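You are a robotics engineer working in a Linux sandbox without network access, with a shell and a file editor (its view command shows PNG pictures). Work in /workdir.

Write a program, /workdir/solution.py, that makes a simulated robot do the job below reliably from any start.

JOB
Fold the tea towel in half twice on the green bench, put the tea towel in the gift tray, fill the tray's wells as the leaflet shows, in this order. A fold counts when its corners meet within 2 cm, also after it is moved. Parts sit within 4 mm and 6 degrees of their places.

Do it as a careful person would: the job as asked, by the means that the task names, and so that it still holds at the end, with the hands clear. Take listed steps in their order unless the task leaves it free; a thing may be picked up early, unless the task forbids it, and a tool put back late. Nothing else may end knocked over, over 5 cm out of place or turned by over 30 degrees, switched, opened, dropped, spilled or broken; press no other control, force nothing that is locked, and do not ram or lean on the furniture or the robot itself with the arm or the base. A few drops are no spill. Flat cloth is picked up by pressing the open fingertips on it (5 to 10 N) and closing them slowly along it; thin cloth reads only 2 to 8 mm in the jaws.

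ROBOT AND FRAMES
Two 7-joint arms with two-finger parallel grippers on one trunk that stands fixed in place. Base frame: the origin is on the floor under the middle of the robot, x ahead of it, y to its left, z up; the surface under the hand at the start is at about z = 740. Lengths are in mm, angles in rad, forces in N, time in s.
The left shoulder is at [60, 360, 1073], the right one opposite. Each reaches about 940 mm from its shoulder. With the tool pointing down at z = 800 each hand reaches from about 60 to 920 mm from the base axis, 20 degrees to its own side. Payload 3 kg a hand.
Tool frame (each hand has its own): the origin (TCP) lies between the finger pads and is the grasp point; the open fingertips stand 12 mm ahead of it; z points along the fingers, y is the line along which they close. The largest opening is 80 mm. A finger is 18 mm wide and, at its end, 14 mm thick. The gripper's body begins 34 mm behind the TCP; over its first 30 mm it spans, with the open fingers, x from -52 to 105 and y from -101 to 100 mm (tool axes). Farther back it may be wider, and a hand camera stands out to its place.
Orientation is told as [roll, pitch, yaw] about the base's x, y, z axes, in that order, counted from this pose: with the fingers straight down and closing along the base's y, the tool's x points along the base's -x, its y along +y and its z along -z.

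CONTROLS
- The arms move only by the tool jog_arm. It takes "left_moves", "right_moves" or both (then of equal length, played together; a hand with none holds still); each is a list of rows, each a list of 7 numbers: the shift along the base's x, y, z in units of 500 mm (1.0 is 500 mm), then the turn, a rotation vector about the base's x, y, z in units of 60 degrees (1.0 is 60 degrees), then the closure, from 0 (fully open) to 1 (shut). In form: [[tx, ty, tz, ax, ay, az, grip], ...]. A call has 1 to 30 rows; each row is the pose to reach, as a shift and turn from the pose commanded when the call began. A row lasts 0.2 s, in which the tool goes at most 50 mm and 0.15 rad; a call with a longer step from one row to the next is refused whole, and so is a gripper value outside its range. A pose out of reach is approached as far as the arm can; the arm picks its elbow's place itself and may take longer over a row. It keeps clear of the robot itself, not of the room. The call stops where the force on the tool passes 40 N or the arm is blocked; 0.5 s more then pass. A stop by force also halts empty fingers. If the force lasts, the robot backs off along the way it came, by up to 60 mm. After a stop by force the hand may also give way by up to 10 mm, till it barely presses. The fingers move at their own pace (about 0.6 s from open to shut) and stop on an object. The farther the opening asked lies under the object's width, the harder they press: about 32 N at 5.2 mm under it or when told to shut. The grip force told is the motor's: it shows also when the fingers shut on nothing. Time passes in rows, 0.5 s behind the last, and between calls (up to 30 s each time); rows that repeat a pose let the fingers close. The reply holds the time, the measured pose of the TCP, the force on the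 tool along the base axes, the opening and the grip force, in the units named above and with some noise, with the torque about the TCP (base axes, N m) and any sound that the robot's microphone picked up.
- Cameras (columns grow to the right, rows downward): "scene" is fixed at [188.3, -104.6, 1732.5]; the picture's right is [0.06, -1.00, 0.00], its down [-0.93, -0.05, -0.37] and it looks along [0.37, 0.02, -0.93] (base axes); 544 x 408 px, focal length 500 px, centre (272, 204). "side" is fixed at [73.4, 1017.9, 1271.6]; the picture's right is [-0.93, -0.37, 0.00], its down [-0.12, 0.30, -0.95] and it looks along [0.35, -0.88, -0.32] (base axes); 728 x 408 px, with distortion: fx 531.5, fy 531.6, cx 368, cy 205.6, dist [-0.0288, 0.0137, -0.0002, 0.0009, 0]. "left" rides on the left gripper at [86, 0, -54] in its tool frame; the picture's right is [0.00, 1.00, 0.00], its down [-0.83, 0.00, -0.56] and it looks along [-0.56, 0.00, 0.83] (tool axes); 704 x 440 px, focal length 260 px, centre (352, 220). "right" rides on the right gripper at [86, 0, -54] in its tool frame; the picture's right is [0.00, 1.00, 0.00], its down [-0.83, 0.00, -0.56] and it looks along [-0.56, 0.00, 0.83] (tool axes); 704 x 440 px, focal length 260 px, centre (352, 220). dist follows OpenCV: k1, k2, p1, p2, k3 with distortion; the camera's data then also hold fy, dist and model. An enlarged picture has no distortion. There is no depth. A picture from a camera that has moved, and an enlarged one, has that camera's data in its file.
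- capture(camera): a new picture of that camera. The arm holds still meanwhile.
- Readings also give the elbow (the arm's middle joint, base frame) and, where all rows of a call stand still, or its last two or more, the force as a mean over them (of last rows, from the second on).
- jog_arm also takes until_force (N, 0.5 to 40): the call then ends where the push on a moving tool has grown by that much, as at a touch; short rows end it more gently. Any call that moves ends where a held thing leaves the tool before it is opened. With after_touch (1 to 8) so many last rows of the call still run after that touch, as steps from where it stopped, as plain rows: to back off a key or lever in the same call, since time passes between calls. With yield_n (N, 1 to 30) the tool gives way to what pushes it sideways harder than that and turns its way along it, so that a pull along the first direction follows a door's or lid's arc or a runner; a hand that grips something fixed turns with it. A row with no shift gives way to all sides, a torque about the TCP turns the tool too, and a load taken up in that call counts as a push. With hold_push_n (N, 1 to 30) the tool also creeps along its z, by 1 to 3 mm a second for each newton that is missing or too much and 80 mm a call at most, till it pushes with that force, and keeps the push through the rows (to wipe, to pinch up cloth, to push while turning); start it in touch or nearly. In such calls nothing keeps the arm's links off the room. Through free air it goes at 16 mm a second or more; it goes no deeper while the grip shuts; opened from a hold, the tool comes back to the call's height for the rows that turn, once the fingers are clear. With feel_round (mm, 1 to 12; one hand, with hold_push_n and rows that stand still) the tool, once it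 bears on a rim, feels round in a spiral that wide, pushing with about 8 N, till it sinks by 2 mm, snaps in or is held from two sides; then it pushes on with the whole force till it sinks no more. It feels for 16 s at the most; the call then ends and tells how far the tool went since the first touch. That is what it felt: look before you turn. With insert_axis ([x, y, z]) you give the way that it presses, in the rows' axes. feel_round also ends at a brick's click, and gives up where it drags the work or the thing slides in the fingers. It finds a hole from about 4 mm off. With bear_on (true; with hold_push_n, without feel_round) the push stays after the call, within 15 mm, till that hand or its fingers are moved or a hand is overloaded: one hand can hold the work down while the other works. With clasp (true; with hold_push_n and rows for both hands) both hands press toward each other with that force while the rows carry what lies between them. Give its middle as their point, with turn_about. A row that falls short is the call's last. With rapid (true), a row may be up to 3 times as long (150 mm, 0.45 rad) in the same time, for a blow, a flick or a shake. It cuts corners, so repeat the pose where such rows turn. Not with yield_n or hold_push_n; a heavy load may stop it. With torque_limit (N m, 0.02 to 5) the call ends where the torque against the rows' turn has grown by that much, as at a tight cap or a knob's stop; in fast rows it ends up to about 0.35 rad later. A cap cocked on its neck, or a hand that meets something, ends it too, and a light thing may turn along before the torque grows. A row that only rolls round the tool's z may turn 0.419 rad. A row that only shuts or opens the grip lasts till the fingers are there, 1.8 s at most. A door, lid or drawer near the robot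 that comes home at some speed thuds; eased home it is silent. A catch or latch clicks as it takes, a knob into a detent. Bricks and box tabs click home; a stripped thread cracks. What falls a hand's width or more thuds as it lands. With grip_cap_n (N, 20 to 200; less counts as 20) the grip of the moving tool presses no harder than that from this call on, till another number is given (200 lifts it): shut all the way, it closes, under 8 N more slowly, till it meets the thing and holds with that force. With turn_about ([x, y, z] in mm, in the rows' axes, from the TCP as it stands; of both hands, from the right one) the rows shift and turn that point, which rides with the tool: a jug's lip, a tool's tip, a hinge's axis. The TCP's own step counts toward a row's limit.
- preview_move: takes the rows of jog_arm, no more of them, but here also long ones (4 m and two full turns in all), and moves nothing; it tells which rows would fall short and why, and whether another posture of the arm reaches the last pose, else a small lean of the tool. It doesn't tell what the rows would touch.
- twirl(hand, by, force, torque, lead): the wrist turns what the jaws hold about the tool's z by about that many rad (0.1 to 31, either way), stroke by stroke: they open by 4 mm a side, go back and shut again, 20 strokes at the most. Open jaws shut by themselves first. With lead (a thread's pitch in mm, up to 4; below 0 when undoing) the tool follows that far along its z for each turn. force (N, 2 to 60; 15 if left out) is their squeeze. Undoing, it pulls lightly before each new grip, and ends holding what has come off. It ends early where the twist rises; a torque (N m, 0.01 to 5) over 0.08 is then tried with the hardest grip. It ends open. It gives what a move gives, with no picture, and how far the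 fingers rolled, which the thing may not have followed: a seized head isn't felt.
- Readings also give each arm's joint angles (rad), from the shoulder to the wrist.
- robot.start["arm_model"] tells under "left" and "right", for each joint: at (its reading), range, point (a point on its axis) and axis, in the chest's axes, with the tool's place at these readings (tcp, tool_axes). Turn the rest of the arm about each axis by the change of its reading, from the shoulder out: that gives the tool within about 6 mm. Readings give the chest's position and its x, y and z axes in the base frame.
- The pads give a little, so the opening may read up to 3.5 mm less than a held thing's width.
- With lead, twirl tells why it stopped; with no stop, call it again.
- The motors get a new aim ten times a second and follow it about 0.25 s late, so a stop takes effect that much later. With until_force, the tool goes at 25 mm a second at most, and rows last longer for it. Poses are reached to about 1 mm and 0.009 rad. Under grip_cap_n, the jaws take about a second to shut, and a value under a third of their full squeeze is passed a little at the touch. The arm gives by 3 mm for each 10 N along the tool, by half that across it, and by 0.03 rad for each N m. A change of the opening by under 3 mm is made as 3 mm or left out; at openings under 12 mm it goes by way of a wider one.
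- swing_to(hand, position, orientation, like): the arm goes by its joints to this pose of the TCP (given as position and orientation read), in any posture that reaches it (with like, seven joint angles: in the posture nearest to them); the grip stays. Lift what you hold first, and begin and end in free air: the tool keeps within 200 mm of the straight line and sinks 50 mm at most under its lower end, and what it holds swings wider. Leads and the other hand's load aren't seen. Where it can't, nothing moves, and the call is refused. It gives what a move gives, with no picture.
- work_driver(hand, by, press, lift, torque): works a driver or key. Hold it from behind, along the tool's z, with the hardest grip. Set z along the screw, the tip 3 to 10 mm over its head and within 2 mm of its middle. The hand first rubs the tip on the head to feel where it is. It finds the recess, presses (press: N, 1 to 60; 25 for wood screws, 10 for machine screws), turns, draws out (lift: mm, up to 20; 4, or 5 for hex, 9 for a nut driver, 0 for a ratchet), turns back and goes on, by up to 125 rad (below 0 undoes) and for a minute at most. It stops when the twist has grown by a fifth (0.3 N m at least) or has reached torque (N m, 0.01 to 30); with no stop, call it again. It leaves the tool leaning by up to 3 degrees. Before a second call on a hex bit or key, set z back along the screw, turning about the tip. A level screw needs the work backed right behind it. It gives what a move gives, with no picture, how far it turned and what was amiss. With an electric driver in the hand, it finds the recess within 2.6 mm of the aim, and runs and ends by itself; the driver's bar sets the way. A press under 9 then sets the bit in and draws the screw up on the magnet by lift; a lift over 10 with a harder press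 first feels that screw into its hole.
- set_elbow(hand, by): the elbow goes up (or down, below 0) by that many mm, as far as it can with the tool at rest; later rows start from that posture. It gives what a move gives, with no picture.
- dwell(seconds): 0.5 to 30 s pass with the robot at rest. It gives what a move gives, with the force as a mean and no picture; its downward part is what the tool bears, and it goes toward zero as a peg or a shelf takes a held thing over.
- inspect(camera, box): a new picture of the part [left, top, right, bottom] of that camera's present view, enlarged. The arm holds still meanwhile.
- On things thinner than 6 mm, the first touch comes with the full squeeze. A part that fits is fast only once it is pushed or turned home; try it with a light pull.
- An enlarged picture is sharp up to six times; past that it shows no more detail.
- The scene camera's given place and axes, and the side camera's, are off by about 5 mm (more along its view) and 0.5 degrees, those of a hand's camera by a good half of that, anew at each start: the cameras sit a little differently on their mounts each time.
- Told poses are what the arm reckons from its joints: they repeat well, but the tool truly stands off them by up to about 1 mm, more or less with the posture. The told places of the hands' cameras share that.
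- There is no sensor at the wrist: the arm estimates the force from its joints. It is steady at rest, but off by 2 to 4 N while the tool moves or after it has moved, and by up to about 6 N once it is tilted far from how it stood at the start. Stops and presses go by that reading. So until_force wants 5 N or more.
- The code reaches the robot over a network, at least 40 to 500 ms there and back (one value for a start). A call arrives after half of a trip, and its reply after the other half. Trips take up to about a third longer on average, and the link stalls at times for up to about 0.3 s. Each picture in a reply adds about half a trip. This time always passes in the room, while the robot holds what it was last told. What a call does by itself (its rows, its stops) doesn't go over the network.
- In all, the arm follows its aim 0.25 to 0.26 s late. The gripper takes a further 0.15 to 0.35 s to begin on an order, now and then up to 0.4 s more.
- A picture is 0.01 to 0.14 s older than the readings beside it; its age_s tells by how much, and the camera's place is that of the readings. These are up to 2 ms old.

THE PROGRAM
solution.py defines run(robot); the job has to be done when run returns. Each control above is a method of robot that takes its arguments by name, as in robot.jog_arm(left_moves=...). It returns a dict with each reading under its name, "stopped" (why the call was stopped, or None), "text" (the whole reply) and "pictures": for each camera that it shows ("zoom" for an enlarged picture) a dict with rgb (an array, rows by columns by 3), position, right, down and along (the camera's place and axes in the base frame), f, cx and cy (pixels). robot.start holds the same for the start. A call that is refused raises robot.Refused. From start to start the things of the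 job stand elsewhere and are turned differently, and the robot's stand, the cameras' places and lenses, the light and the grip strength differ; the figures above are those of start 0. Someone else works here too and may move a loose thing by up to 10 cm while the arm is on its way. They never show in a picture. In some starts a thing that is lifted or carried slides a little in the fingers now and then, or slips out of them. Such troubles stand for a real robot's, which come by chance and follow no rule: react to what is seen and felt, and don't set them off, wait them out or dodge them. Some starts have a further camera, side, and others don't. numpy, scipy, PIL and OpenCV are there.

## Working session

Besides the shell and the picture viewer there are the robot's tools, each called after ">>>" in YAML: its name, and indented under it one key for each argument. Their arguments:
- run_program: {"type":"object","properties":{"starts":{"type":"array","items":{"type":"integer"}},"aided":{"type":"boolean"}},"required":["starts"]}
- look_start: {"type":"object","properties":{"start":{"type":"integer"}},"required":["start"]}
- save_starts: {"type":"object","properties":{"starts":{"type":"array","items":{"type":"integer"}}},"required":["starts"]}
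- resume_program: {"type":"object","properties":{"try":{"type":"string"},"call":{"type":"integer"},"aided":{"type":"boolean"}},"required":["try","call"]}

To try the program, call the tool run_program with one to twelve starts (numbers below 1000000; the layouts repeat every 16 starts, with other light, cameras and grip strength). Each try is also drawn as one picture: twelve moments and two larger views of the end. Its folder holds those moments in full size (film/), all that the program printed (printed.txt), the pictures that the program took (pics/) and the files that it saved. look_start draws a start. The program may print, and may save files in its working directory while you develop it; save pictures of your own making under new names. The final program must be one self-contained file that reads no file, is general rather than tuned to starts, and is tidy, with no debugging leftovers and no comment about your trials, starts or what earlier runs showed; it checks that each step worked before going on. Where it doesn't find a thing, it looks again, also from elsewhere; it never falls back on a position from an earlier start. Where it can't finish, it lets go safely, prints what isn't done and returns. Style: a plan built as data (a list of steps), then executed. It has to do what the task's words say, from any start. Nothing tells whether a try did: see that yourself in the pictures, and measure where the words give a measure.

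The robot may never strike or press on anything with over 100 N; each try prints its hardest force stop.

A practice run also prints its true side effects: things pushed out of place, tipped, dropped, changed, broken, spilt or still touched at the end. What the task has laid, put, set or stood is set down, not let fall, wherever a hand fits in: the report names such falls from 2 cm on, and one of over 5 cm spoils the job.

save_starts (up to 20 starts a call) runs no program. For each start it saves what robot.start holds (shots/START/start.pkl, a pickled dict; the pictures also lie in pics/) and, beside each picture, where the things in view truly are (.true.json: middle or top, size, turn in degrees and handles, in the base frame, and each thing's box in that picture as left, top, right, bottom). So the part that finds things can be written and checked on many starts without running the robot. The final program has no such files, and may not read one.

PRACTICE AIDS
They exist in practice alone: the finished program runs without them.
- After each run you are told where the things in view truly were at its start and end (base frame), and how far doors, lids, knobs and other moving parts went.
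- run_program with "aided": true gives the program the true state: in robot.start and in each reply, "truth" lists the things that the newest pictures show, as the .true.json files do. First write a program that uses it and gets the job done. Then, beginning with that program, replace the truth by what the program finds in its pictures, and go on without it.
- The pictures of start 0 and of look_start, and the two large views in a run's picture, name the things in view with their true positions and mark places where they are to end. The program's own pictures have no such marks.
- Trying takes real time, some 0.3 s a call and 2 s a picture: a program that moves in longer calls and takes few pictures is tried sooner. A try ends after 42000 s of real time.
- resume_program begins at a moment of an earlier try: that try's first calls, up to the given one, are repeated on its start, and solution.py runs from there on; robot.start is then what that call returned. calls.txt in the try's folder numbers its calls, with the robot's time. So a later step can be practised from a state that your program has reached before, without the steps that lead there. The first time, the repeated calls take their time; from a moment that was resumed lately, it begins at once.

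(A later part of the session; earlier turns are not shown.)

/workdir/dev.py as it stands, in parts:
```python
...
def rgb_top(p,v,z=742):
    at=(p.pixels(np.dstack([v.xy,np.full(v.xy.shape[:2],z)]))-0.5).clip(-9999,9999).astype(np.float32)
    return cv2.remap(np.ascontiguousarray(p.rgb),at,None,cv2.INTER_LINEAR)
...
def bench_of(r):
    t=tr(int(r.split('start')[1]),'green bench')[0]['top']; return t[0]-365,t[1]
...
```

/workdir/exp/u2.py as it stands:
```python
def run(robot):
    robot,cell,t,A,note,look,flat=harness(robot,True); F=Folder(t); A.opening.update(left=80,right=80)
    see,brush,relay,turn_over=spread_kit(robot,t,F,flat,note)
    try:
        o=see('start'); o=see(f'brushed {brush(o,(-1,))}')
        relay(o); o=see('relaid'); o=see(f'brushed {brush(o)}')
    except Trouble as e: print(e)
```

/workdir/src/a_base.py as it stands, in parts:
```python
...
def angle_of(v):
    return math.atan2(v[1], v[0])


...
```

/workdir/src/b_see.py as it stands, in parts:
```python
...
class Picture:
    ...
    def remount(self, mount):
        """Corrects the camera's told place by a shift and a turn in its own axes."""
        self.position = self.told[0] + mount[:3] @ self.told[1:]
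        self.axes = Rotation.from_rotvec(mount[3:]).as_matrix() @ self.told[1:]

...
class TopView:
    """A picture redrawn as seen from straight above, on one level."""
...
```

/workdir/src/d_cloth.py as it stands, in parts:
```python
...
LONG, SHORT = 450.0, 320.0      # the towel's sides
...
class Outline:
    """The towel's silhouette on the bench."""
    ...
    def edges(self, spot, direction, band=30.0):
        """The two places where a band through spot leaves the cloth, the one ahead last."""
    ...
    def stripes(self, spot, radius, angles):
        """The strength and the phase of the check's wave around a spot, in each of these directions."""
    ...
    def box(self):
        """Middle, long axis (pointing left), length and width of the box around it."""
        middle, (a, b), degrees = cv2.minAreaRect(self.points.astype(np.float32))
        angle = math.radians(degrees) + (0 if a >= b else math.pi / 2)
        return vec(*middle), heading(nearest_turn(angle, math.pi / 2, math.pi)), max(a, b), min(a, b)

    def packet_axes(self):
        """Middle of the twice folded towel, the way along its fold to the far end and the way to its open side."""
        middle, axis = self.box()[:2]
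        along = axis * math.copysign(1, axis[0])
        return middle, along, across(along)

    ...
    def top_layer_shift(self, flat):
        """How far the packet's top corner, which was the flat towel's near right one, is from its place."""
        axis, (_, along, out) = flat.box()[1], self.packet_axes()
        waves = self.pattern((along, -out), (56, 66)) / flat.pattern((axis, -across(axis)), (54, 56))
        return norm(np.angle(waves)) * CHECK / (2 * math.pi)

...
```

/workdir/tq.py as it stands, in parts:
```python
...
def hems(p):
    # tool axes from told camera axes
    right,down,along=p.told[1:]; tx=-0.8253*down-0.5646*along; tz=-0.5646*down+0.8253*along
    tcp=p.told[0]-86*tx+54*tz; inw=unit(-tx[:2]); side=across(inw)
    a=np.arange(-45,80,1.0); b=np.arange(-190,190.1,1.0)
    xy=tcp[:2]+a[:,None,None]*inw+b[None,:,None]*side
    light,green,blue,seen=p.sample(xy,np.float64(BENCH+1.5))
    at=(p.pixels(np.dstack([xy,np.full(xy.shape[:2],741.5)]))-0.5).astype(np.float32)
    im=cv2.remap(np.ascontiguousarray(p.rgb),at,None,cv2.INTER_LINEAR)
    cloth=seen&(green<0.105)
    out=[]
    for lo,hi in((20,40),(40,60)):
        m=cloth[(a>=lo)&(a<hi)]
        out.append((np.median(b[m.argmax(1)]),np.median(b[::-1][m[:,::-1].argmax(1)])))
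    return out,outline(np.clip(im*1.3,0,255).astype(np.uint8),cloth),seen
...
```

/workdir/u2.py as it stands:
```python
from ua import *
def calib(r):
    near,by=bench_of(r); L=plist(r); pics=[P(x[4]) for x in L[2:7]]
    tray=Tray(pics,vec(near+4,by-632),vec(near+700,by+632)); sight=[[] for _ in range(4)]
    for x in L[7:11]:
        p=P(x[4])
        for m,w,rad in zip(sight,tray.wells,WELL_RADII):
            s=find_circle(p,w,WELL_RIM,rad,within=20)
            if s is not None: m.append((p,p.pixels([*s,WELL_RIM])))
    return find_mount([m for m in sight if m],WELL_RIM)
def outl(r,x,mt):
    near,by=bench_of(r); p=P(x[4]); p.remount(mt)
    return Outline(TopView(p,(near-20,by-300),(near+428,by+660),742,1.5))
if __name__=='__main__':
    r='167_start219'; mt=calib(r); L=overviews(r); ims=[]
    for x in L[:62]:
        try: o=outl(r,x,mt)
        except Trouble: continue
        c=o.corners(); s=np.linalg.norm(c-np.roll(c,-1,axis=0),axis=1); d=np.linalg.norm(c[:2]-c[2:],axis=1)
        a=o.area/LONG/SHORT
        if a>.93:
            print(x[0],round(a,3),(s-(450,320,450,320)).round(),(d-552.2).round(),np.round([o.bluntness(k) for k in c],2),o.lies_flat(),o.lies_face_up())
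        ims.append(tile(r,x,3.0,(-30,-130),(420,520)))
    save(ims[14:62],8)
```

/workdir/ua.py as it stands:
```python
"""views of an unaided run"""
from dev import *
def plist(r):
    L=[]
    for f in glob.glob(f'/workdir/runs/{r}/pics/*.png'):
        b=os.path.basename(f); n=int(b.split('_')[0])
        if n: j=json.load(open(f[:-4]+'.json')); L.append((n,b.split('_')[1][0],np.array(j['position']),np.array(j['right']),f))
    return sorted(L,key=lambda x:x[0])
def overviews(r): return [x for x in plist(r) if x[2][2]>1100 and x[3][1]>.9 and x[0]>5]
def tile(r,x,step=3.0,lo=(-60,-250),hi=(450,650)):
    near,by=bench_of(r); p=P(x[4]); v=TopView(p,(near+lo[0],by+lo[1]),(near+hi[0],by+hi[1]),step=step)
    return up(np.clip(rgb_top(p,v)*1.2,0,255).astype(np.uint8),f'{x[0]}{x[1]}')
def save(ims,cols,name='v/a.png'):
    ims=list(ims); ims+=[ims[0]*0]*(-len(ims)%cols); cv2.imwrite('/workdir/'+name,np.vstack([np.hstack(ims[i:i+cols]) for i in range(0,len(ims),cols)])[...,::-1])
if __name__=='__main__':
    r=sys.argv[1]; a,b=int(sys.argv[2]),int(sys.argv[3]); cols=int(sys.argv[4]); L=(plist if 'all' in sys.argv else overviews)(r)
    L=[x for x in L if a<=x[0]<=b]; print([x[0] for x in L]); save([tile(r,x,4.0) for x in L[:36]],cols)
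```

>>> run_program:
  starts: [2,11,5,4,212,36,7]

```text
start 2: the program crashed; ended at 142 s after 63 calls; force stops 0; side effects: none; picture: runs/168_start2/film.png
truly, at the start (base frame, mm): tea towel middle [666.0, 248.0, 759.0], its own corners [[600.0, 189.0, 741.0], [662.0, 140.0, 741.0], [646.0, 372.0, 741.0], [665.0, 402.0, 741.0]], 25% lying open; green bench top [795.0, 50.0, 740.0], turned 90.0 degrees; gift tray top [600.0, -193.0, 744.0], turned 90.0 degrees; copper cup middle [806.0, -86.0, 770.0], turned -12.0 degrees; copper cup middle [777.0, 85.0, 770.0], turned -46.0 degrees; tea tin middle [791.0, -182.0, 775.0], turned -96.0 degrees; pocket flask middle [907.0, -266.0, 820.0], turned -160.0 degrees; gift tray middle [600.0, -230.0, 757.0], turned -90.0 degrees
truly, at the end (base frame, mm): tea towel middle [666.0, 248.0, 759.0], its own corners [[600.0, 189.0, 741.0], [662.0, 140.0, 741.0], [646.0, 372.0, 741.0], [665.0, 402.0, 741.0]], 25% lying open; green bench top [795.0, 50.0, 740.0], turned 90.0 degrees; gift tray top [600.0, -193.0, 744.0], turned 90.0 degrees; copper cup middle [806.0, -86.0, 770.0], turned -12.0 degrees; copper cup middle [667.0, 59.0, 770.0], turned -46.0 degrees; tea tin middle [791.0, -182.0, 775.0], turned -96.0 degrees; pocket flask middle [484.0, -511.0, 820.0], turned -162.0 degrees
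[array([ 906., -268.]), array([ 790., -184.]), array([806., -88.]), array([778.,  80.])] dict_values([[], [], [array([668.4,  59.3])]])
[680. 270.] [623.2 204. ] False False
Traceback (most recent call last):
  File "solution.py", line 1864, in run
    raise RuntimeError('end of test')
RuntimeError: end of test

start 11: the program crashed; ended at 123 s after 61 calls; force stops 0; side effects: none; picture: runs/168_start11/film.png
truly, at the start (base frame, mm): tea towel middle [606.0, 225.0, 758.0], its own corners [[545.0, 158.0, 741.0], [632.0, 135.0, 741.0], [597.0, 332.0, 741.0], [502.0, 306.0, 742.0]], 28% lying open; green bench top [795.0, -50.0, 740.0], turned 90.0 degrees; gift tray top [600.0, -293.0, 744.0], turned 90.0 degrees; copper cup middle [757.0, -24.0, 770.0], turned 55.0 degrees; copper cup middle [896.0, -395.0, 770.0], turned 104.0 degrees; tea tin middle [797.0, -207.0, 775.0], turned 108.0 degrees; pocket flask middle [798.0, -325.0, 820.0], turned 95.0 degrees; gift tray middle [600.0, -330.0, 757.0], turned -90.0 degrees; gift leaflet middle [957.0, -23.0, 873.0], turned -89.0 degrees
truly, at the end (base frame, mm): tea towel middle [606.0, 225.0, 758.0], its own corners [[545.0, 158.0, 741.0], [632.0, 135.0, 741.0], [597.0, 332.0, 741.0], [502.0, 306.0, 742.0]], 28% lying open; green bench top [795.0, -50.0, 740.0], turned 90.0 degrees; gift tray top [600.0, -293.0, 744.0], turned 90.0 degrees; copper cup middle [697.0, -31.0, 770.0], turned 58.0 degrees; copper cup middle [489.0, -626.0, 770.0], turned 104.0 degrees; tea tin middle [797.0, -207.0, 775.0], turned 108.0 degrees; pocket flask middle [798.0, -325.0, 820.0], turned 95.0 degrees
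[array([ 796., -324.]), array([ 796., -204.]), array([756., -18.]), array([ 894., -394.])] dict_values([[], [], [array([698.8, -30.3])]])
[621. 241.] [623.2        189.18419487] False False
Traceback (most recent call last):
  File "solution.py", line 1864, in run
    raise RuntimeError('end of test')
RuntimeError: end of test

start 5: the program crashed; ended at 160 s after 72 calls; force stops 0; side effects: none; picture: runs/168_start5/film.png
truly, at the start (base frame, mm): tea towel middle [630.0, 260.0, 760.0], its own corners [[572.0, 206.0, 741.0], [625.0, 151.0, 745.0], [634.0, 377.0, 741.0], [561.0, 389.0, 741.0]], 26% lying open; green bench top [745.0, 0.0, 740.0], turned 90.0 degrees; gift tray top [550.0, -243.0, 744.0], turned 90.0 degrees; copper cup middle [668.0, 50.0, 770.0], turned -118.0 degrees; copper cup middle [748.0, -81.0, 770.0], turned 30.0 degrees; tea tin middle [806.0, 41.0, 775.0], turned -99.0 degrees; pocket flask middle [802.0, -286.0, 820.0], turned 8.0 degrees; gift tray middle [550.0, -280.0, 757.0], turned -90.0 degrees
truly, at the end (base frame, mm): tea towel middle [630.0, 260.0, 760.0], its own corners [[572.0, 206.0, 741.0], [625.0, 151.0, 745.0], [634.0, 377.0, 741.0], [561.0, 389.0, 741.0]], 26% lying open; green bench top [745.0, 0.0, 740.0], turned 90.0 degrees; gift tray top [550.0, -243.0, 744.0], turned 90.0 degrees; copper cup middle [517.0, -381.0, 774.0], turned -121.0 degrees; copper cup middle [748.0, -81.0, 770.0], turned 30.0 degrees; tea tin middle [806.0, 41.0, 775.0], turned -99.0 degrees; pocket flask middle [802.0, -286.0, 820.0], turned 8.0 degrees
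0.0
[648. 280.] [576.4        269.52330914] False False
Traceback (most recent call last):
  File "solution.py", line 1864, in run
    raise RuntimeError('end of test')
RuntimeError: end of test

start 4: the program crashed; ended at 143 s after 52 calls; force stops 0; side effects: none; picture: runs/168_start4/film.png
truly, at the start (base frame, mm): tea towel middle [423.0, 206.0, 757.0], its own corners [[384.0, 123.0, 741.0], [470.0, 92.0, 741.0], [375.0, 312.0, 741.0], [327.0, 231.0, 748.0]], 29% lying open; green bench top [595.0, 50.0, 740.0], turned 90.0 degrees; gift tray top [400.0, -193.0, 744.0], turned 90.0 degrees; copper cup middle [655.0, -164.0, 770.0], turned 138.0 degrees; copper cup middle [638.0, 12.0, 770.0], turned -98.0 degrees; tea tin middle [488.0, -7.0, 775.0], turned 15.0 degrees; pocket flask middle [666.0, -290.0, 820.0], turned -115.0 degrees; gift tray middle [400.0, -230.0, 757.0], turned -90.0 degrees; large mug box middle [890.0, -390.0, 840.0], turned -88.0 degrees; gift leaflet middle [842.0, -62.0, 873.0], turned -93.0 degrees; large mug box middle [890.0, -500.0, 840.0], turned -91.0 degrees
truly, at the end (base frame, mm): tea towel middle [476.0, 381.0, 751.0], its own corners [[461.0, 525.0, 749.0], [432.0, 495.0, 741.0], [436.0, 110.0, 753.0], [485.0, 316.0, 741.0]], 31% lying open; green bench top [595.0, 50.0, 740.0], turned 90.0 degrees; gift tray top [400.0, -193.0, 744.0], turned 90.0 degrees; copper cup middle [655.0, -164.0, 770.0], turned 138.0 degrees; copper cup middle [638.0, 12.0, 770.0], turned -98.0 degrees; tea tin middle [488.0, -7.0, 775.0], turned 15.0 degrees; pocket flask middle [666.0, -290.0, 820.0], turned -115.0 degrees
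[array([262., 537., 883.,  -2.,  -0.,  -0.]), array([262., 153., 883.,   2.,   0.,   0.])] [np.True_, np.True_]
variant 2
[496. 378.] [465.         338.20855486] False False
Traceback (most recent call last):
  File "solution.py", line 1864, in run
    raise RuntimeError('end of test')
RuntimeError: end of test

start 212: the program crashed; ended at 142 s after 52 calls; force stops 0; side effects: none; picture: runs/168_start212/film.png
truly, at the start (base frame, mm): tea towel middle [423.0, 206.0, 757.0], its own corners [[384.0, 122.0, 741.0], [470.0, 91.0, 741.0], [375.0, 312.0, 741.0], [327.0, 231.0, 748.0]], 29% lying open; green bench top [595.0, 50.0, 740.0], turned 90.0 degrees; gift tray top [400.0, -193.0, 744.0], turned 90.0 degrees; copper cup middle [655.0, -164.0, 770.0], turned 138.0 degrees; copper cup middle [638.0, 12.0, 770.0], turned -98.0 degrees; tea tin middle [488.0, -8.0, 775.0], turned 15.0 degrees; pocket flask middle [665.0, -290.0, 820.0], turned -115.0 degrees; gift tray middle [400.0, -230.0, 757.0], turned -90.0 degrees; gift leaflet middle [842.0, -63.0, 873.0], turned -93.0 degrees
truly, at the end (base frame, mm): tea towel middle [475.0, 384.0, 750.0], its own corners [[470.0, 564.0, 747.0], [487.0, 488.0, 741.0], [422.0, 114.0, 741.0], [460.0, 318.0, 741.0]], 28% lying open; green bench top [595.0, 50.0, 740.0], turned 90.0 degrees; gift tray top [400.0, -193.0, 744.0], turned 90.0 degrees; copper cup middle [655.0, -164.0, 770.0], turned 138.0 degrees; copper cup middle [638.0, 12.0, 770.0], turned -98.0 degrees; tea tin middle [488.0, -8.0, 775.0], turned 15.0 degrees; pocket flask middle [665.0, -290.0, 820.0], turned -115.0 degrees
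[array([262., 537., 883.,  -2.,  -0.,  -0.]), array([262., 153., 883.,   2.,   0.,   0.])] [np.True_, np.True_]
variant 2
[484. 392.] [465.         338.20855486] False False
Traceback (most recent call last):
  File "solution.py", line 1864, in run
    raise RuntimeError('end of test')
RuntimeError: end of test

start 36: the program crashed; ended at 134 s after 51 calls; force stops 0; side effects: none; picture: runs/168_start36/film.png
truly, at the start (base frame, mm): tea towel middle [423.0, 206.0, 757.0], its own corners [[384.0, 122.0, 741.0], [470.0, 91.0, 741.0], [375.0, 312.0, 741.0], [327.0, 231.0, 748.0]], 29% lying open; green bench top [595.0, 50.0, 740.0], turned 90.0 degrees; gift tray top [400.0, -193.0, 744.0], turned 90.0 degrees; copper cup middle [655.0, -164.0, 770.0], turned 138.0 degrees; copper cup middle [638.0, 12.0, 770.0], turned -98.0 degrees; tea tin middle [488.0, -8.0, 775.0], turned 15.0 degrees; pocket flask middle [665.0, -290.0, 820.0], turned -115.0 degrees; gift tray middle [400.0, -230.0, 757.0], turned -90.0 degrees; gift leaflet middle [842.0, -63.0, 873.0], turned -93.0 degrees; large mug box middle [890.0, -390.0, 840.0], turned -88.0 degrees
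truly, at the end (base frame, mm): tea towel middle [468.0, 359.0, 752.0], its own corners [[487.0, 564.0, 741.0], [425.0, 468.0, 741.0], [465.0, 127.0, 741.0], [466.0, 250.0, 741.0]], 28% lying open; green bench top [595.0, 50.0, 740.0], turned 90.0 degrees; gift tray top [400.0, -193.0, 744.0], turned 90.0 degrees; copper cup middle [655.0, -164.0, 770.0], turned 138.0 degrees; copper cup middle [638.0, 12.0, 770.0], turned -98.0 degrees; tea tin middle [488.0, -8.0, 775.0], turned 15.0 degrees; pocket flask middle [665.0, -290.0, 820.0], turned -115.0 degrees
[array([258., 537., 883.,  -2.,  -0.,  -0.]), array([258., 153., 883.,   2.,   0.,   0.])] [np.True_, np.True_]
variant 2
[465. 378.] [465.         338.20855486] False False
Traceback (most recent call last):
  File "solution.py", line 1864, in run
    raise RuntimeError('end of test')
RuntimeError: end of test

start 7: the program crashed; ended at 136 s after 56 calls; force stops 0; side effects: none; picture: runs/168_start7/film.png
truly, at the start (base frame, mm): tea towel middle [551.0, 345.0, 758.0], its own corners [[474.0, 295.0, 741.0], [547.0, 245.0, 741.0], [571.0, 462.0, 741.0], [491.0, 441.0, 748.0]], 27% lying open; green bench top [645.0, 100.0, 740.0], turned 90.0 degrees; gift tray top [450.0, -143.0, 744.0], turned 90.0 degrees; copper cup middle [656.0, -19.0, 770.0], turned 32.0 degrees; copper cup middle [499.0, 68.0, 770.0], turned -149.0 degrees; tea tin middle [680.0, -127.0, 775.0], turned 78.0 degrees; pocket flask middle [647.0, -230.0, 820.0], turned -120.0 degrees; gift tray middle [450.0, -180.0, 757.0], turned -90.0 degrees; large mug box middle [940.0, -340.0, 840.0], turned -88.0 degrees; gift leaflet middle [871.0, 71.0, 873.0], turned -81.0 degrees; large mug box middle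 [940.0, -450.0, 840.0], turned -91.0 degrees
truly, at the end (base frame, mm): tea towel middle [485.0, 342.0, 757.0], its own corners [[519.0, 226.0, 741.0], [520.0, 287.0, 741.0], [458.0, 460.0, 749.0], [476.0, 395.0, 741.0]], 26% lying open; green bench top [645.0, 100.0, 740.0], turned 90.0 degrees; gift tray top [450.0, -143.0, 744.0], turned 90.0 degrees; copper cup middle [656.0, -19.0, 770.0], turned 32.0 degrees; copper cup middle [499.0, 68.0, 770.0], turned -149.0 degrees; tea tin middle [680.0, -127.0, 775.0], turned 78.0 degrees; pocket flask middle [647.0, -230.0, 820.0], turned -120.0 degrees
[array([314., 499., 883.,  -2.,  -0.,  -0.]), array([314., 141., 883.,   2.,   0.,   0.])] [np.True_, np.True_]
variant 0
[496. 338.] [489.         326.37567457] False False
Traceback (most recent call last):
  File "solution.py", line 1864, in run
    raise RuntimeError('end of test')
RuntimeError: end of test
```

```bash
cd /workdir; cat src/[a-y]_*.py > solution.py; python -m py_compile solution.py; cp -r src old/src_169; awk 'length>121' solution.py | head
```

```text
(no output)
```

>>> run_program:
  starts: [213,220,221,222,223,224,225,226,227,228,229,230]

```text
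start 213: the program ran to its end; ended at 948 s after 420 calls; force stops 0; side effects: none; picture: runs/169_start213/film.png
truly, at the start (base frame, mm): tea towel middle [630.0, 260.0, 760.0], its own corners [[572.0, 206.0, 741.0], [625.0, 151.0, 745.0], [634.0, 377.0, 741.0], [561.0, 389.0, 741.0]], 26% lying open; green bench top [745.0, 0.0, 740.0], turned 90.0 degrees; gift tray top [550.0, -243.0, 744.0], turned 90.0 degrees; copper cup middle [668.0, 50.0, 770.0], turned -118.0 degrees; copper cup middle [748.0, -81.0, 770.0], turned 30.0 degrees; tea tin middle [806.0, 41.0, 775.0], turned -99.0 degrees; pocket flask middle [802.0, -286.0, 820.0], turned 8.0 degrees; gift tray middle [550.0, -280.0, 757.0], turned -90.0 degrees
truly, at the end (base frame, mm): tea towel middle [555.0, -251.0, 749.0], its own corners [[445.0, -187.0, 752.0], [452.0, -176.0, 745.0], [450.0, -176.0, 749.0], [447.0, -175.0, 756.0]], 24% lying open; green bench top [745.0, 0.0, 740.0], turned 90.0 degrees; gift tray top [551.0, -243.0, 744.0], turned 90.0 degrees; copper cup middle [518.0, -382.0, 774.0], turned -120.0 degrees; copper cup middle [449.0, -383.0, 774.0], turned 26.0 degrees; tea tin middle [586.0, -382.0, 779.0], turned -67.0 degrees; pocket flask middle [653.0, -382.0, 824.0], turned 6.0 degrees; gift tray middle [551.0, -280.0, 757.0], turned -90.0 degrees
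Could not stand the copper cup in well 4: the copper cup is not between the fingers.
The job is done.

start 220: the program ran to its end; ended at 1034 s after 453 calls; force stops 1, the hardest at 57 N; side effects: none; picture: runs/169_start220/film.png
truly, at the start (base frame, mm): tea towel middle [414.0, 227.0, 755.0], its own corners [[376.0, 155.0, 741.0], [448.0, 114.0, 745.0], [373.0, 339.0, 741.0], [305.0, 349.0, 741.0]], 30% lying open; green bench top [645.0, 0.0, 740.0], turned 90.0 degrees; gift tray top [450.0, -243.0, 744.0], turned 90.0 degrees; copper cup middle [716.0, -53.0, 770.0], turned -96.0 degrees; copper cup middle [708.0, -138.0, 770.0], turned 49.0 degrees; tea tin middle [730.0, -265.0, 775.0], turned 8.0 degrees; pocket flask middle [619.0, -82.0, 820.0], turned 153.0 degrees; gift tray middle [450.0, -280.0, 757.0], turned -90.0 degrees; gift leaflet middle [900.0, -50.0, 873.0], turned -90.0 degrees; large mug box middle [940.0, -440.0, 840.0], turned -88.0 degrees; large mug box middle [940.0, -550.0, 840.0], turned -91.0 degrees
truly, at the end (base frame, mm): tea towel middle [444.0, -252.0, 749.0], its own corners [[331.0, -179.0, 753.0], [336.0, -182.0, 759.0], [335.0, -193.0, 760.0], [333.0, -181.0, 751.0]], 25% lying open; green bench top [645.0, 0.0, 740.0], turned 90.0 degrees; gift tray top [452.0, -243.0, 744.0], turned 90.0 degrees; copper cup middle [351.0, -382.0, 774.0], turned -98.0 degrees; copper cup middle [419.0, -383.0, 774.0], turned 33.0 degrees; tea tin middle [486.0, -382.0, 779.0], turned 8.0 degrees; pocket flask middle [555.0, -381.0, 824.0], turned 153.0 degrees; gift tray middle [452.0, -280.0, 757.0], turned -90.0 degrees
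The job is done.

start 221: the program ran to its end; ended at 1416 s after 574 calls; force stops 1, the hardest at 59 N; side effects: none; picture: runs/169_start221/film.png
truly, at the start (base frame, mm): tea towel middle [535.0, 164.0, 758.0], its own corners [[487.0, 84.0, 741.0], [578.0, 65.0, 742.0], [505.0, 246.0, 741.0], [397.0, 157.0, 743.0]], 27% lying open; green bench top [695.0, -50.0, 740.0], turned 90.0 degrees; gift tray top [500.0, -293.0, 744.0], turned 90.0 degrees; copper cup middle [558.0, -52.0, 770.0], turned 6.0 degrees; copper cup middle [664.0, -107.0, 770.0], turned -70.0 degrees; tea tin middle [742.0, -363.0, 775.0], turned -110.0 degrees; pocket flask middle [721.0, -209.0, 820.0], turned -83.0 degrees; gift tray middle [500.0, -330.0, 757.0], turned -90.0 degrees
truly, at the end (base frame, mm): tea towel middle [496.0, -308.0, 749.0], its own corners [[386.0, -249.0, 755.0], [384.0, -239.0, 747.0], [382.0, -236.0, 749.0], [386.0, -236.0, 758.0]], 25% lying open; green bench top [695.0, -50.0, 740.0], turned 90.0 degrees; gift tray top [500.0, -293.0, 744.0], turned 90.0 degrees; copper cup middle [399.0, -432.0, 774.0], turned 3.0 degrees; copper cup middle [467.0, -432.0, 774.0], turned -74.0 degrees; tea tin middle [534.0, -431.0, 779.0], turned -107.0 degrees; pocket flask middle [602.0, -432.0, 824.0], turned -80.0 degrees; gift tray middle [500.0, -330.0, 757.0], turned -90.0 degrees
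Could not fold the towel in half again: after the second fold the corners do not meet.
The job is done.

start 222: the program ran to its end; ended at 1547 s after 582 calls; force stops 0; side effects: none; picture: runs/169_start222/film.png
truly, at the start (base frame, mm): tea towel middle [537.0, 359.0, 759.0], its own corners [[463.0, 284.0, 741.0], [571.0, 268.0, 741.0], [516.0, 459.0, 744.0], [419.0, 413.0, 741.0]], 31% lying open; green bench top [745.0, 100.0, 740.0], turned 90.0 degrees; gift tray top [550.0, -143.0, 744.0], turned 90.0 degrees; copper cup middle [614.0, 73.0, 770.0], turned -106.0 degrees; copper cup middle [794.0, 39.0, 770.0], turned -26.0 degrees; tea tin middle [756.0, -54.0, 775.0], turned 26.0 degrees; pocket flask middle [774.0, -317.0, 820.0], turned 109.0 degrees; gift tray middle [550.0, -180.0, 757.0], turned -90.0 degrees
truly, at the end (base frame, mm): tea towel middle [543.0, -152.0, 751.0], its own corners [[438.0, -79.0, 746.0], [434.0, -79.0, 751.0], [430.0, -83.0, 754.0], [439.0, -81.0, 745.0]], 25% lying open; green bench top [745.0, 100.0, 740.0], turned 90.0 degrees; gift tray top [550.0, -143.0, 744.0], turned 90.0 degrees; copper cup middle [448.0, -282.0, 774.0], turned -106.0 degrees; copper cup middle [517.0, -282.0, 774.0], turned -77.0 degrees; tea tin middle [585.0, -281.0, 779.0], turned 22.0 degrees; pocket flask middle [653.0, -282.0, 824.0], turned 108.0 degrees; gift tray middle [550.0, -180.0, 757.0], turned -90.0 degrees
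The job is done.

start 223: the program ran to its end; ended at 1497 s after 640 calls; force stops 1, the hardest at 49 N; side effects: none; picture: runs/169_start223/film.png
truly, at the start (base frame, mm): tea towel middle [606.0, 340.0, 758.0], its own corners [[534.0, 270.0, 741.0], [620.0, 225.0, 742.0], [624.0, 464.0, 741.0], [575.0, 510.0, 741.0]], 26% lying open; green bench top [695.0, 100.0, 740.0], turned 90.0 degrees; gift tray top [500.0, -143.0, 744.0], turned 90.0 degrees; copper cup middle [704.0, -73.0, 770.0], turned -81.0 degrees; copper cup middle [662.0, 34.0, 770.0], turned -51.0 degrees; tea tin middle [755.0, -294.0, 775.0], turned 1.0 degrees; pocket flask middle [725.0, -217.0, 820.0], turned -85.0 degrees; gift tray middle [500.0, -180.0, 757.0], turned -90.0 degrees
truly, at the end (base frame, mm): tea towel middle [489.0, -152.0, 750.0], its own corners [[378.0, -105.0, 754.0], [368.0, -94.0, 745.0], [366.0, -94.0, 748.0], [379.0, -92.0, 756.0]], 25% lying open; green bench top [695.0, 100.0, 740.0], turned 90.0 degrees; gift tray top [500.0, -143.0, 744.0], turned 90.0 degrees; copper cup middle [467.0, -281.0, 774.0], turned -76.0 degrees; copper cup middle [399.0, -281.0, 774.0], turned -53.0 degrees; tea tin middle [535.0, -281.0, 779.0], turned 0.0 degrees; pocket flask middle [602.0, -283.0, 824.0], turned -82.0 degrees; gift tray middle [500.0, -180.0, 757.0], turned -90.0 degrees
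While spreading the towel: the right hand stayed 33 mm short: None.
Could not fold the towel in half again: after the second fold the corners do not meet.
The job is done.

start 224: the program ran to its end; ended at 2144 s after 819 calls; force stops 5, the hardest at 68 N; side effects: none; picture: runs/169_start224/film.png
truly, at the start (base frame, mm): tea towel middle [498.0, 166.0, 758.0], its own corners [[425.0, 119.0, 741.0], [477.0, 52.0, 741.0], [505.0, 241.0, 741.0], [437.0, 270.0, 742.0]], 26% lying open; green bench top [695.0, -50.0, 740.0], turned 90.0 degrees; gift tray top [500.0, -293.0, 744.0], turned 90.0 degrees; copper cup middle [760.0, -293.0, 770.0], turned -135.0 degrees; copper cup middle [707.0, -95.0, 770.0], turned 84.0 degrees; tea tin middle [729.0, -210.0, 775.0], turned -135.0 degrees; pocket flask middle [740.0, -418.0, 820.0], turned -178.0 degrees; gift tray middle [500.0, -330.0, 757.0], turned -90.0 degrees
truly, at the end (base frame, mm): tea towel middle [500.0, -309.0, 751.0], its own corners [[386.0, -240.0, 746.0], [400.0, -242.0, 748.0], [404.0, -235.0, 759.0], [386.0, -246.0, 746.0]], 25% lying open; green bench top [695.0, -50.0, 740.0], turned 90.0 degrees; gift tray top [502.0, -292.0, 744.0], turned 90.0 degrees; copper cup middle [400.0, -430.0, 774.0], turned -135.0 degrees; copper cup middle [469.0, -431.0, 774.0], turned 80.0 degrees; tea tin middle [536.0, -430.0, 779.0], turned -140.0 degrees; pocket flask middle [604.0, -430.0, 824.0], turned -175.0 degrees; gift tray middle [502.0, -329.0, 757.0], turned -90.0 degrees
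Could not fold the towel in half again: the fingers have not got both layers of the side.
The job is done.

start 225: the program ran to its end; ended at 975 s after 445 calls; force stops 0; side effects: none; picture: runs/169_start225/film.png
truly, at the start (base frame, mm): tea towel middle [582.0, 227.0, 761.0], its own corners [[524.0, 174.0, 741.0], [620.0, 85.0, 760.0], [581.0, 300.0, 741.0], [516.0, 327.0, 741.0]], 23% lying open; green bench top [695.0, 50.0, 740.0], turned 90.0 degrees; gift tray top [500.0, -193.0, 744.0], turned 90.0 degrees; copper cup middle [716.0, -289.0, 770.0], turned -160.0 degrees; copper cup middle [691.0, -25.0, 770.0], turned 61.0 degrees; tea tin middle [722.0, -112.0, 775.0], turned 131.0 degrees; pocket flask middle [613.0, 61.0, 820.0], turned 61.0 degrees; gift tray middle [500.0, -230.0, 757.0], turned -90.0 degrees
truly, at the end (base frame, mm): tea towel middle [495.0, -195.0, 749.0], its own corners [[385.0, -140.0, 754.0], [380.0, -135.0, 745.0], [378.0, -131.0, 746.0], [387.0, -128.0, 753.0]], 26% lying open; green bench top [695.0, 50.0, 740.0], turned 90.0 degrees; gift tray top [500.0, -193.0, 744.0], turned 90.0 degrees; copper cup middle [398.0, -333.0, 774.0], turned -156.0 degrees; copper cup middle [467.0, -333.0, 774.0], turned 67.0 degrees; tea tin middle [535.0, -333.0, 779.0], turned 133.0 degrees; pocket flask middle [601.0, -332.0, 824.0], turned 61.0 degrees; gift tray middle [500.0, -230.0, 757.0], turned -90.0 degrees
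Could not stand the tea tin in well 2: the right hand stayed 220 mm short: out of reach.
The job is done.

start 226: the program ran to its end; ended at 2752 s after 1054 calls; force stops 0; side effects: none; picture: runs/169_start226/film.png
truly, at the start (base frame, mm): tea towel middle [667.0, 248.0, 759.0], its own corners [[600.0, 189.0, 741.0], [662.0, 140.0, 741.0], [646.0, 371.0, 741.0], [665.0, 402.0, 741.0]], 25% lying open; green bench top [795.0, 50.0, 740.0], turned 90.0 degrees; gift tray top [600.0, -193.0, 744.0], turned 90.0 degrees; copper cup middle [806.0, -86.0, 770.0], turned -12.0 degrees; copper cup middle [777.0, 85.0, 770.0], turned -46.0 degrees; tea tin middle [791.0, -183.0, 775.0], turned -96.0 degrees; pocket flask middle [907.0, -266.0, 820.0], turned -160.0 degrees; gift tray middle [600.0, -230.0, 757.0], turned -90.0 degrees
truly, at the end (base frame, mm): tea towel middle [582.0, 263.0, 757.0], its own corners [[678.0, 291.0, 741.0], [622.0, 377.0, 741.0], [606.0, 199.0, 741.0], [544.0, 88.0, 741.0]], 33% lying open; green bench top [795.0, 50.0, 740.0], turned 90.0 degrees; gift tray top [600.0, -193.0, 744.0], turned 90.0 degrees; copper cup middle [570.0, -510.0, 770.0], turned -15.0 degrees; copper cup middle [661.0, -511.0, 770.0], turned -46.0 degrees; tea tin middle [481.0, -513.0, 775.0], turned -96.0 degrees; pocket flask middle [421.0, -424.0, 764.0], turned -138.0 degrees; gift tray middle [600.0, -230.0, 757.0], turned -90.0 degrees
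Could not stand the parts clear of the folding place: the right hand stayed 121 mm short: stopped in row 18 (right hand): the held thing left the tool; the commanded pose is now the measured one.
Could not fold the towel in half again: after the second fold the towel measures 266 by 181 mm.
Could not fold the towel in half again: the fingers have not got both layers of the side.
Could not fold the towel in half again: the fingers have not got both layers of the side.
Could not spread the towel: the towel does not come to lie flat.
Could not spread the towel: the towel does not come to lie flat.
Could not spread the towel: the towel does not come to lie flat.
Could not spread the towel: the towel does not come to lie flat.
Not done: spread the towel; fold the towel in half; fold the towel in half again; find the tray again; put the towel in the tray; stand the pocket flask in well 1; stand the tea tin in well 2; stand the copper cup in well 3; stand the copper cup in well 4; take the hands clear

start 227: the program ran to its end; ended at 2277 s after 957 calls; force stops 0; side effects: none; picture: runs/169_start227/film.png
truly, at the start (base frame, mm): tea towel middle [570.0, 185.0, 756.0], its own corners [[531.0, 103.0, 741.0], [623.0, 82.0, 741.0], [521.0, 299.0, 741.0], [490.0, 235.0, 743.0]], 27% lying open; green bench top [795.0, 0.0, 740.0], turned 90.0 degrees; gift tray top [600.0, -243.0, 744.0], turned 90.0 degrees; copper cup middle [926.0, -311.0, 770.0], turned -48.0 degrees; copper cup middle [694.0, -3.0, 770.0], turned 41.0 degrees; tea tin middle [827.0, -456.0, 775.0], turned 28.0 degrees; pocket flask middle [841.0, -196.0, 820.0], turned 140.0 degrees; gift tray middle [600.0, -280.0, 757.0], turned -90.0 degrees
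truly, at the end (base frame, mm): tea towel middle [594.0, -259.0, 750.0], its own corners [[487.0, -191.0, 751.0], [483.0, -191.0, 759.0], [476.0, -205.0, 752.0], [485.0, -192.0, 750.0]], 25% lying open; green bench top [795.0, 0.0, 740.0], turned 90.0 degrees; gift tray top [600.0, -243.0, 744.0], turned 90.0 degrees; copper cup middle [499.0, -382.0, 774.0], turned -48.0 degrees; copper cup middle [566.0, -382.0, 774.0], turned 66.0 degrees; tea tin middle [634.0, -381.0, 779.0], turned 27.0 degrees; pocket flask middle [702.0, -382.0, 824.0], turned 138.0 degrees; gift tray middle [600.0, -280.0, 757.0], turned -90.0 degrees
Could not stand the parts clear of the folding place: the tea tin is not between the fingers.
While spreading the towel: the towel has slipped out of the right hand.
Could not fold the towel in half again: after the second fold the corners do not meet.
Could not fold the towel in half again: after the second fold the corners do not meet.
Could not fold the towel in half again: after the second fold the corners do not meet.
The job is done.

start 228: the program ran to its end; ended at 2747 s after 1038 calls; force stops 5, the hardest at 75 N; side effects: none; picture: runs/169_start228/film.png
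truly, at the start (base frame, mm): tea towel middle [423.0, 206.0, 757.0], its own corners [[384.0, 122.0, 741.0], [470.0, 91.0, 741.0], [375.0, 312.0, 741.0], [327.0, 231.0, 748.0]], 29% lying open; green bench top [595.0, 50.0, 740.0], turned 90.0 degrees; gift tray top [400.0, -193.0, 744.0], turned 90.0 degrees; copper cup middle [655.0, -164.0, 770.0], turned 138.0 degrees; copper cup middle [638.0, 12.0, 770.0], turned -98.0 degrees; tea tin middle [488.0, -8.0, 775.0], turned 15.0 degrees; pocket flask middle [665.0, -290.0, 820.0], turned -115.0 degrees; gift tray middle [400.0, -230.0, 757.0], turned -90.0 degrees; gift leaflet middle [842.0, -63.0, 873.0], turned -93.0 degrees
truly, at the end (base frame, mm): tea towel middle [457.0, 197.0, 745.0], its own corners [[442.0, 110.0, 744.0], [344.0, 276.0, 741.0], [344.0, 282.0, 741.0], [350.0, 283.0, 749.0]], 26% lying open; green bench top [595.0, 50.0, 740.0], turned 90.0 degrees; gift tray top [400.0, -193.0, 744.0], turned 90.0 degrees; copper cup middle [655.0, -164.0, 770.0], turned 138.0 degrees; copper cup middle [443.0, -523.0, 770.0], turned -97.0 degrees; tea tin middle [353.0, -523.0, 775.0], turned 15.0 degrees; pocket flask middle [665.0, -290.0, 820.0], turned -115.0 degrees; gift tray middle [400.0, -230.0, 757.0], turned -90.0 degrees
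Could not fold the towel in half again: the fingers have not got both layers of the side.
While spreading the towel: the left hand stayed 131 mm short: stopped in row 7 (right hand): the held thing left the tool; the commanded pose is now the measured one.
Could not fold the towel in half again: the fingers have not got both layers of the side.
Could not fold the towel in half again: after the second fold the corners do not meet.
Could not spread the towel: the towel does not come to lie flat.
Could not spread the towel: the towel does not come to lie flat.
Could not spread the towel: the towel does not come to lie flat.
Could not spread the towel: the towel does not come to lie flat.
Not done: spread the towel; fold the towel in half; fold the towel in half again; find the tray again; put the towel in the tray; stand the pocket flask in well 1; stand the tea tin in well 2; stand the copper cup in well 3; stand the copper cup in well 4; take the hands clear

start 229: the program ran to its end; ended at 2745 s after 1024 calls; force stops 0; side effects: none; picture: runs/169_start229/film.png
truly, at the start (base frame, mm): tea towel middle [630.0, 260.0, 760.0], its own corners [[572.0, 206.0, 741.0], [625.0, 150.0, 745.0], [634.0, 376.0, 741.0], [561.0, 388.0, 741.0]], 26% lying open; green bench top [745.0, 0.0, 740.0], turned 90.0 degrees; gift tray top [550.0, -243.0, 744.0], turned 90.0 degrees; copper cup middle [668.0, 50.0, 770.0], turned -118.0 degrees; copper cup middle [748.0, -82.0, 770.0], turned 30.0 degrees; tea tin middle [806.0, 41.0, 775.0], turned -99.0 degrees; pocket flask middle [802.0, -287.0, 820.0], turned 8.0 degrees; gift tray middle [550.0, -280.0, 757.0], turned -90.0 degrees
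truly, at the end (base frame, mm): tea towel middle [555.0, 262.0, 742.0], its own corners [[581.0, 490.0, 745.0], [420.0, 485.0, 750.0], [422.0, 34.0, 741.0], [583.0, 38.0, 748.0]], 75% lying open; green bench top [745.0, 0.0, 740.0], turned 90.0 degrees; gift tray top [550.0, -243.0, 744.0], turned 90.0 degrees; copper cup middle [740.0, -567.0, 770.0], turned -118.0 degrees; copper cup middle [560.0, -567.0, 770.0], turned 31.0 degrees; tea tin middle [650.0, -566.0, 775.0], turned -67.0 degrees; pocket flask middle [440.0, -567.0, 820.0], turned 8.0 degrees; gift tray middle [550.0, -280.0, 757.0], turned -90.0 degrees
Could not fold the towel in half again: after the second fold the corners do not meet.
Could not spread the towel: the towel does not come to lie flat.
Could not spread the towel: the towel does not come to lie flat.
Could not spread the towel: the towel does not come to lie flat.
Could not spread the towel: the towel does not come to lie flat.
Not done: spread the towel; fold the towel in half; fold the towel in half again; find the tray again; put the towel in the tray; stand the pocket flask in well 1; stand the tea tin in well 2; stand the copper cup in well 3; stand the copper cup in well 4; take the hands clear

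start 230: the program ran to its end; ended at 2735 s after 1049 calls; force stops 2, the hardest at 75 N; side effects: none; picture: runs/169_start230/film.png
truly, at the start (base frame, mm): tea towel middle [489.0, 155.0, 758.0], its own corners [[401.0, 120.0, 741.0], [460.0, 44.0, 741.0], [520.0, 268.0, 741.0], [532.0, 320.0, 741.0]], 28% lying open; green bench top [695.0, -50.0, 740.0], turned 90.0 degrees; gift tray top [500.0, -293.0, 744.0], turned 90.0 degrees; copper cup middle [791.0, -48.0, 770.0], turned 67.0 degrees; copper cup middle [595.0, -82.0, 770.0], turned 21.0 degrees; tea tin middle [729.0, -366.0, 775.0], turned -179.0 degrees; pocket flask middle [743.0, -196.0, 820.0], turned 31.0 degrees; gift tray middle [500.0, -330.0, 757.0], turned -90.0 degrees; gift leaflet middle [949.0, -79.0, 873.0], turned -87.0 degrees
truly, at the end (base frame, mm): tea towel middle [581.0, 269.0, 743.0], its own corners [[450.0, 34.0, 749.0], [729.0, 74.0, 754.0], [715.0, 485.0, 741.0], [429.0, 476.0, 752.0]], 85% lying open; green bench top [695.0, -50.0, 740.0], turned 90.0 degrees; gift tray top [500.0, -293.0, 744.0], turned 90.0 degrees; copper cup middle [690.0, -624.0, 770.0], turned 67.0 degrees; copper cup middle [599.0, -623.0, 770.0], turned 18.0 degrees; tea tin middle [389.0, -623.0, 775.0], turned -176.0 degrees; pocket flask middle [479.0, -622.0, 820.0], turned 31.0 degrees; gift tray middle [500.0, -330.0, 757.0], turned -90.0 degrees
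Could not fold the towel in half again: the fingers have not got both layers of the side.
Could not fold the towel in half again: after the second fold the corners do not meet.
Could not fold the towel in half again: the fingers have not got both layers of the side.
Could not fold the towel in half again: after the second fold a corner stands 22 mm high.
Could not spread the towel: the towel does not come to lie flat.
Could not spread the towel: the towel does not come to lie flat.
Could not spread the towel: the towel does not come to lie flat.
Could not spread the towel: the towel does not come to lie flat.
Not done: spread the towel; fold the towel in half; fold the towel in half again; find the tray again; put the towel in the tray; stand the pocket flask in well 1; stand the tea tin in well 2; stand the copper cup in well 3; stand the copper cup in well 4; take the hands clear
```

```bash
cd /workdir; cat > u4.py <<'E'
from u2 import *
import pickle
from multiprocessing import Pool
def one(r):
    near,by=bench_of(r); L=plist(r)
    try: mt=calib(r)
    except Exception as e: mt=np.zeros(6); print(r,'no calib')
    A=[]; flat=None
    for i,x in enumerate(L):
        if x[1]=='r' and x[2][2]>1100 and x[3][1]>.9 and x[0]>5 and i+1<len(L) and 11<=L[i+1][0]-x[0]<=24 and L[i+1][2][2]>1100 and L[i+1][1]=='r':
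            try:
                o=outl(r,L[i+1],mt); b=o.box()
                if not(310<b[2]<355 and 200<b[3]<255): continue
                f=outl(r,x,mt)
            except Trouble: continue
            if f.area>.98*LONG*SHORT: A.append(i)
    return r,mt,A,L
if __name__=='__main__':
    R=[f'167_start{s}' for s in range(208,220) if s!=213]+[f'169_start{s}' for s in [213,*range(220,231)]]
    D=Pool(2).map(one,R,1); pickle.dump(D,open('data/att.pkl','wb'))
    for r,mt,A,L in D: print(r,[(L[i][0],int(L[i+2][2][2]) if i+2<len(L) else 0) for i in A])
E
time python u4.py
```

```text
167_start208 [(567, 1018), (908, 1162), (1248, 1161), (1408, 1018), (1612, 1017), (1779, 1018), (2015, 1018), (2410, 1019), (2808, 1019)]
167_start209 [(268, 1018)]
167_start210 [(275, 1017)]
167_start211 [(306, 1158), (586, 1017)]
167_start212 [(229, 1019), (414, 1019)]
167_start214 [(279, 1018)]
167_start215 [(325, 1158), (502, 1159), (1108, 1017)]
167_start216 [(283, 1018)]
167_start217 [(308, 1158), (537, 1018), (803, 1019)]
167_start218 [(279, 1017)]
167_start219 [(532, 1017), (972, 1017)]
169_start213 [(237, 1018)]
169_start220 [(312, 1017)]
169_start221 [(240, 1017), (437, 1018)]
169_start222 [(447, 1016)]
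169_start223 [(350, 1016), (502, 1017)]
169_start224 [(244, 1161), (688, 1018)]
169_start225 [(286, 1018)]
169_start226 [(389, 1017), (714, 1157), (924, 1158)]
169_start227 [(383, 1017), (527, 1017), (687, 1017), (834, 1018)]
169_start228 [(272, 1160), (591, 1158), (1061, 1019)]
169_start229 [(372, 1019)]
169_start230 [(393, 1159), (634, 1019), (801, 1162), (982, 1020)]
real	0m30.989s
user	0m51.669s
sys	0m5.106s
```

```bash
cd /workdir; cat > u5.py <<'E'
from u2 import *
import pickle
D=pickle.load(open('data/att.pkl','rb'))
lab={208:'T R R C C S C H ok',209:'ok',210:'C',211:'R ok',212:'C C',214:'ok',215:'R R ok',216:'ok',217:'R T ok23',218:'ok',219:'C C',213:'ok',220:'ok',221:'C ok',222:'ok',223:'C ok',224:'R ok25',225:'ok',226:'S R R',227:'C C C ok',228:'R R C',229:'C',230:'R C R H'}
def top(x,mt,lo,hi,step,z=744,text=''):
    p=P(x[4]); p.remount(mt); v=TopView(p,lo,hi,z,step); im=rgb_top(p,v,z).astype(float); im*=135/im[im.sum(2)>0].mean()
    return up(np.clip(im,0,255).astype(np.uint8),text)
def attempts():
    for r,mt,A,L in D:
        s=int(r[-3:])
        for k,(i,l) in enumerate(zip(A,lab[s].split())): yield r,s,mt,L,i,k,l
if __name__=='__main__':
    ims=[]
    for r,s,mt,L,i,k,l in attempts():
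        if l[0] in 'CSHT':
            near,by=bench_of(r); p=P(L[i+2][4]); p.remount(mt); o=Outline(TopView(p,(near-20,by-200),(near+428,by+500),744,1.0)); f=outl(r,L[i],mt)
            m,al,out=o.packet_axes(); an=angle_of(al)+np.linspace(-.1,.1,9)
            print(s,k,l,'w',round(math.dist(*o.edges(m-85*al,out,20))),'l',round(math.dist(*o.edges(m+55*out,al,20))),[round(np.abs(o.stripes(m-40*al,140,an+t)).max(),3) for t in(0,math.pi/2)],'shift',round(o.top_layer_shift(f),1))
            ims.append(top(L[i+2],mt,o.middle-(140,115),o.middle+(140,115),.85,text=f'{s}.{k} {l}'))
    save(ims,7)
E
time python u5.py | sed 's/np.float64//g'
```

```text
208 0 T w 166 l 227 [(0.362), (0.371)] shift 2.6
208 3 C w 175 l 230 [(0.365), (0.352)] shift 6.0
208 4 C w 168 l 233 [(0.218), (0.336)] shift 3.5
208 5 S w 171 l 226 [(0.179), (0.155)] shift 12.1
208 6 C w 184 l 229 [(0.366), (0.316)] shift 4.4
208 7 H w 171 l 233 [(0.369), (0.366)] shift 3.9
210 0 C w 170 l 234 [(0.363), (0.329)] shift 4.7
212 0 C w 175 l 229 [(0.338), (0.292)] shift 8.7
212 1 C w 176 l 227 [(0.352), (0.329)] shift 6.2
217 1 T w 165 l 228 [(0.363), (0.34)] shift 5.8
219 0 C w 168 l 232 [(0.38), (0.376)] shift 2.4
219 1 C w 169 l 222 [(0.361), (0.376)] shift 8.7
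221 0 C w 172 l 226 [(0.361), (0.351)] shift 4.5
223 0 C w 177 l 224 [(0.367), (0.349)] shift 4.8
226 0 S w 167 l 250 [(0.352), (0.349)] shift 15.6
227 0 C w 169 l 236 [(0.361), (0.347)] shift 3.6
227 1 C w 173 l 226 [(0.382), (0.378)] shift 2.8
227 2 C w 176 l 222 [(0.361), (0.336)] shift 9.7
228 2 C w 173 l 225 [(0.213), (0.214)] shift 12.4
229 0 C w 170 l 228 [(0.353), (0.311)] shift 4.7
230 1 C w 173 l 227 [(0.366), (0.362)] shift 2.9
230 3 H w 167 l 235 [(0.365), (0.365)] shift 4.1
real	0m6.848s
user	0m10.042s
sys	0m0.356s
```

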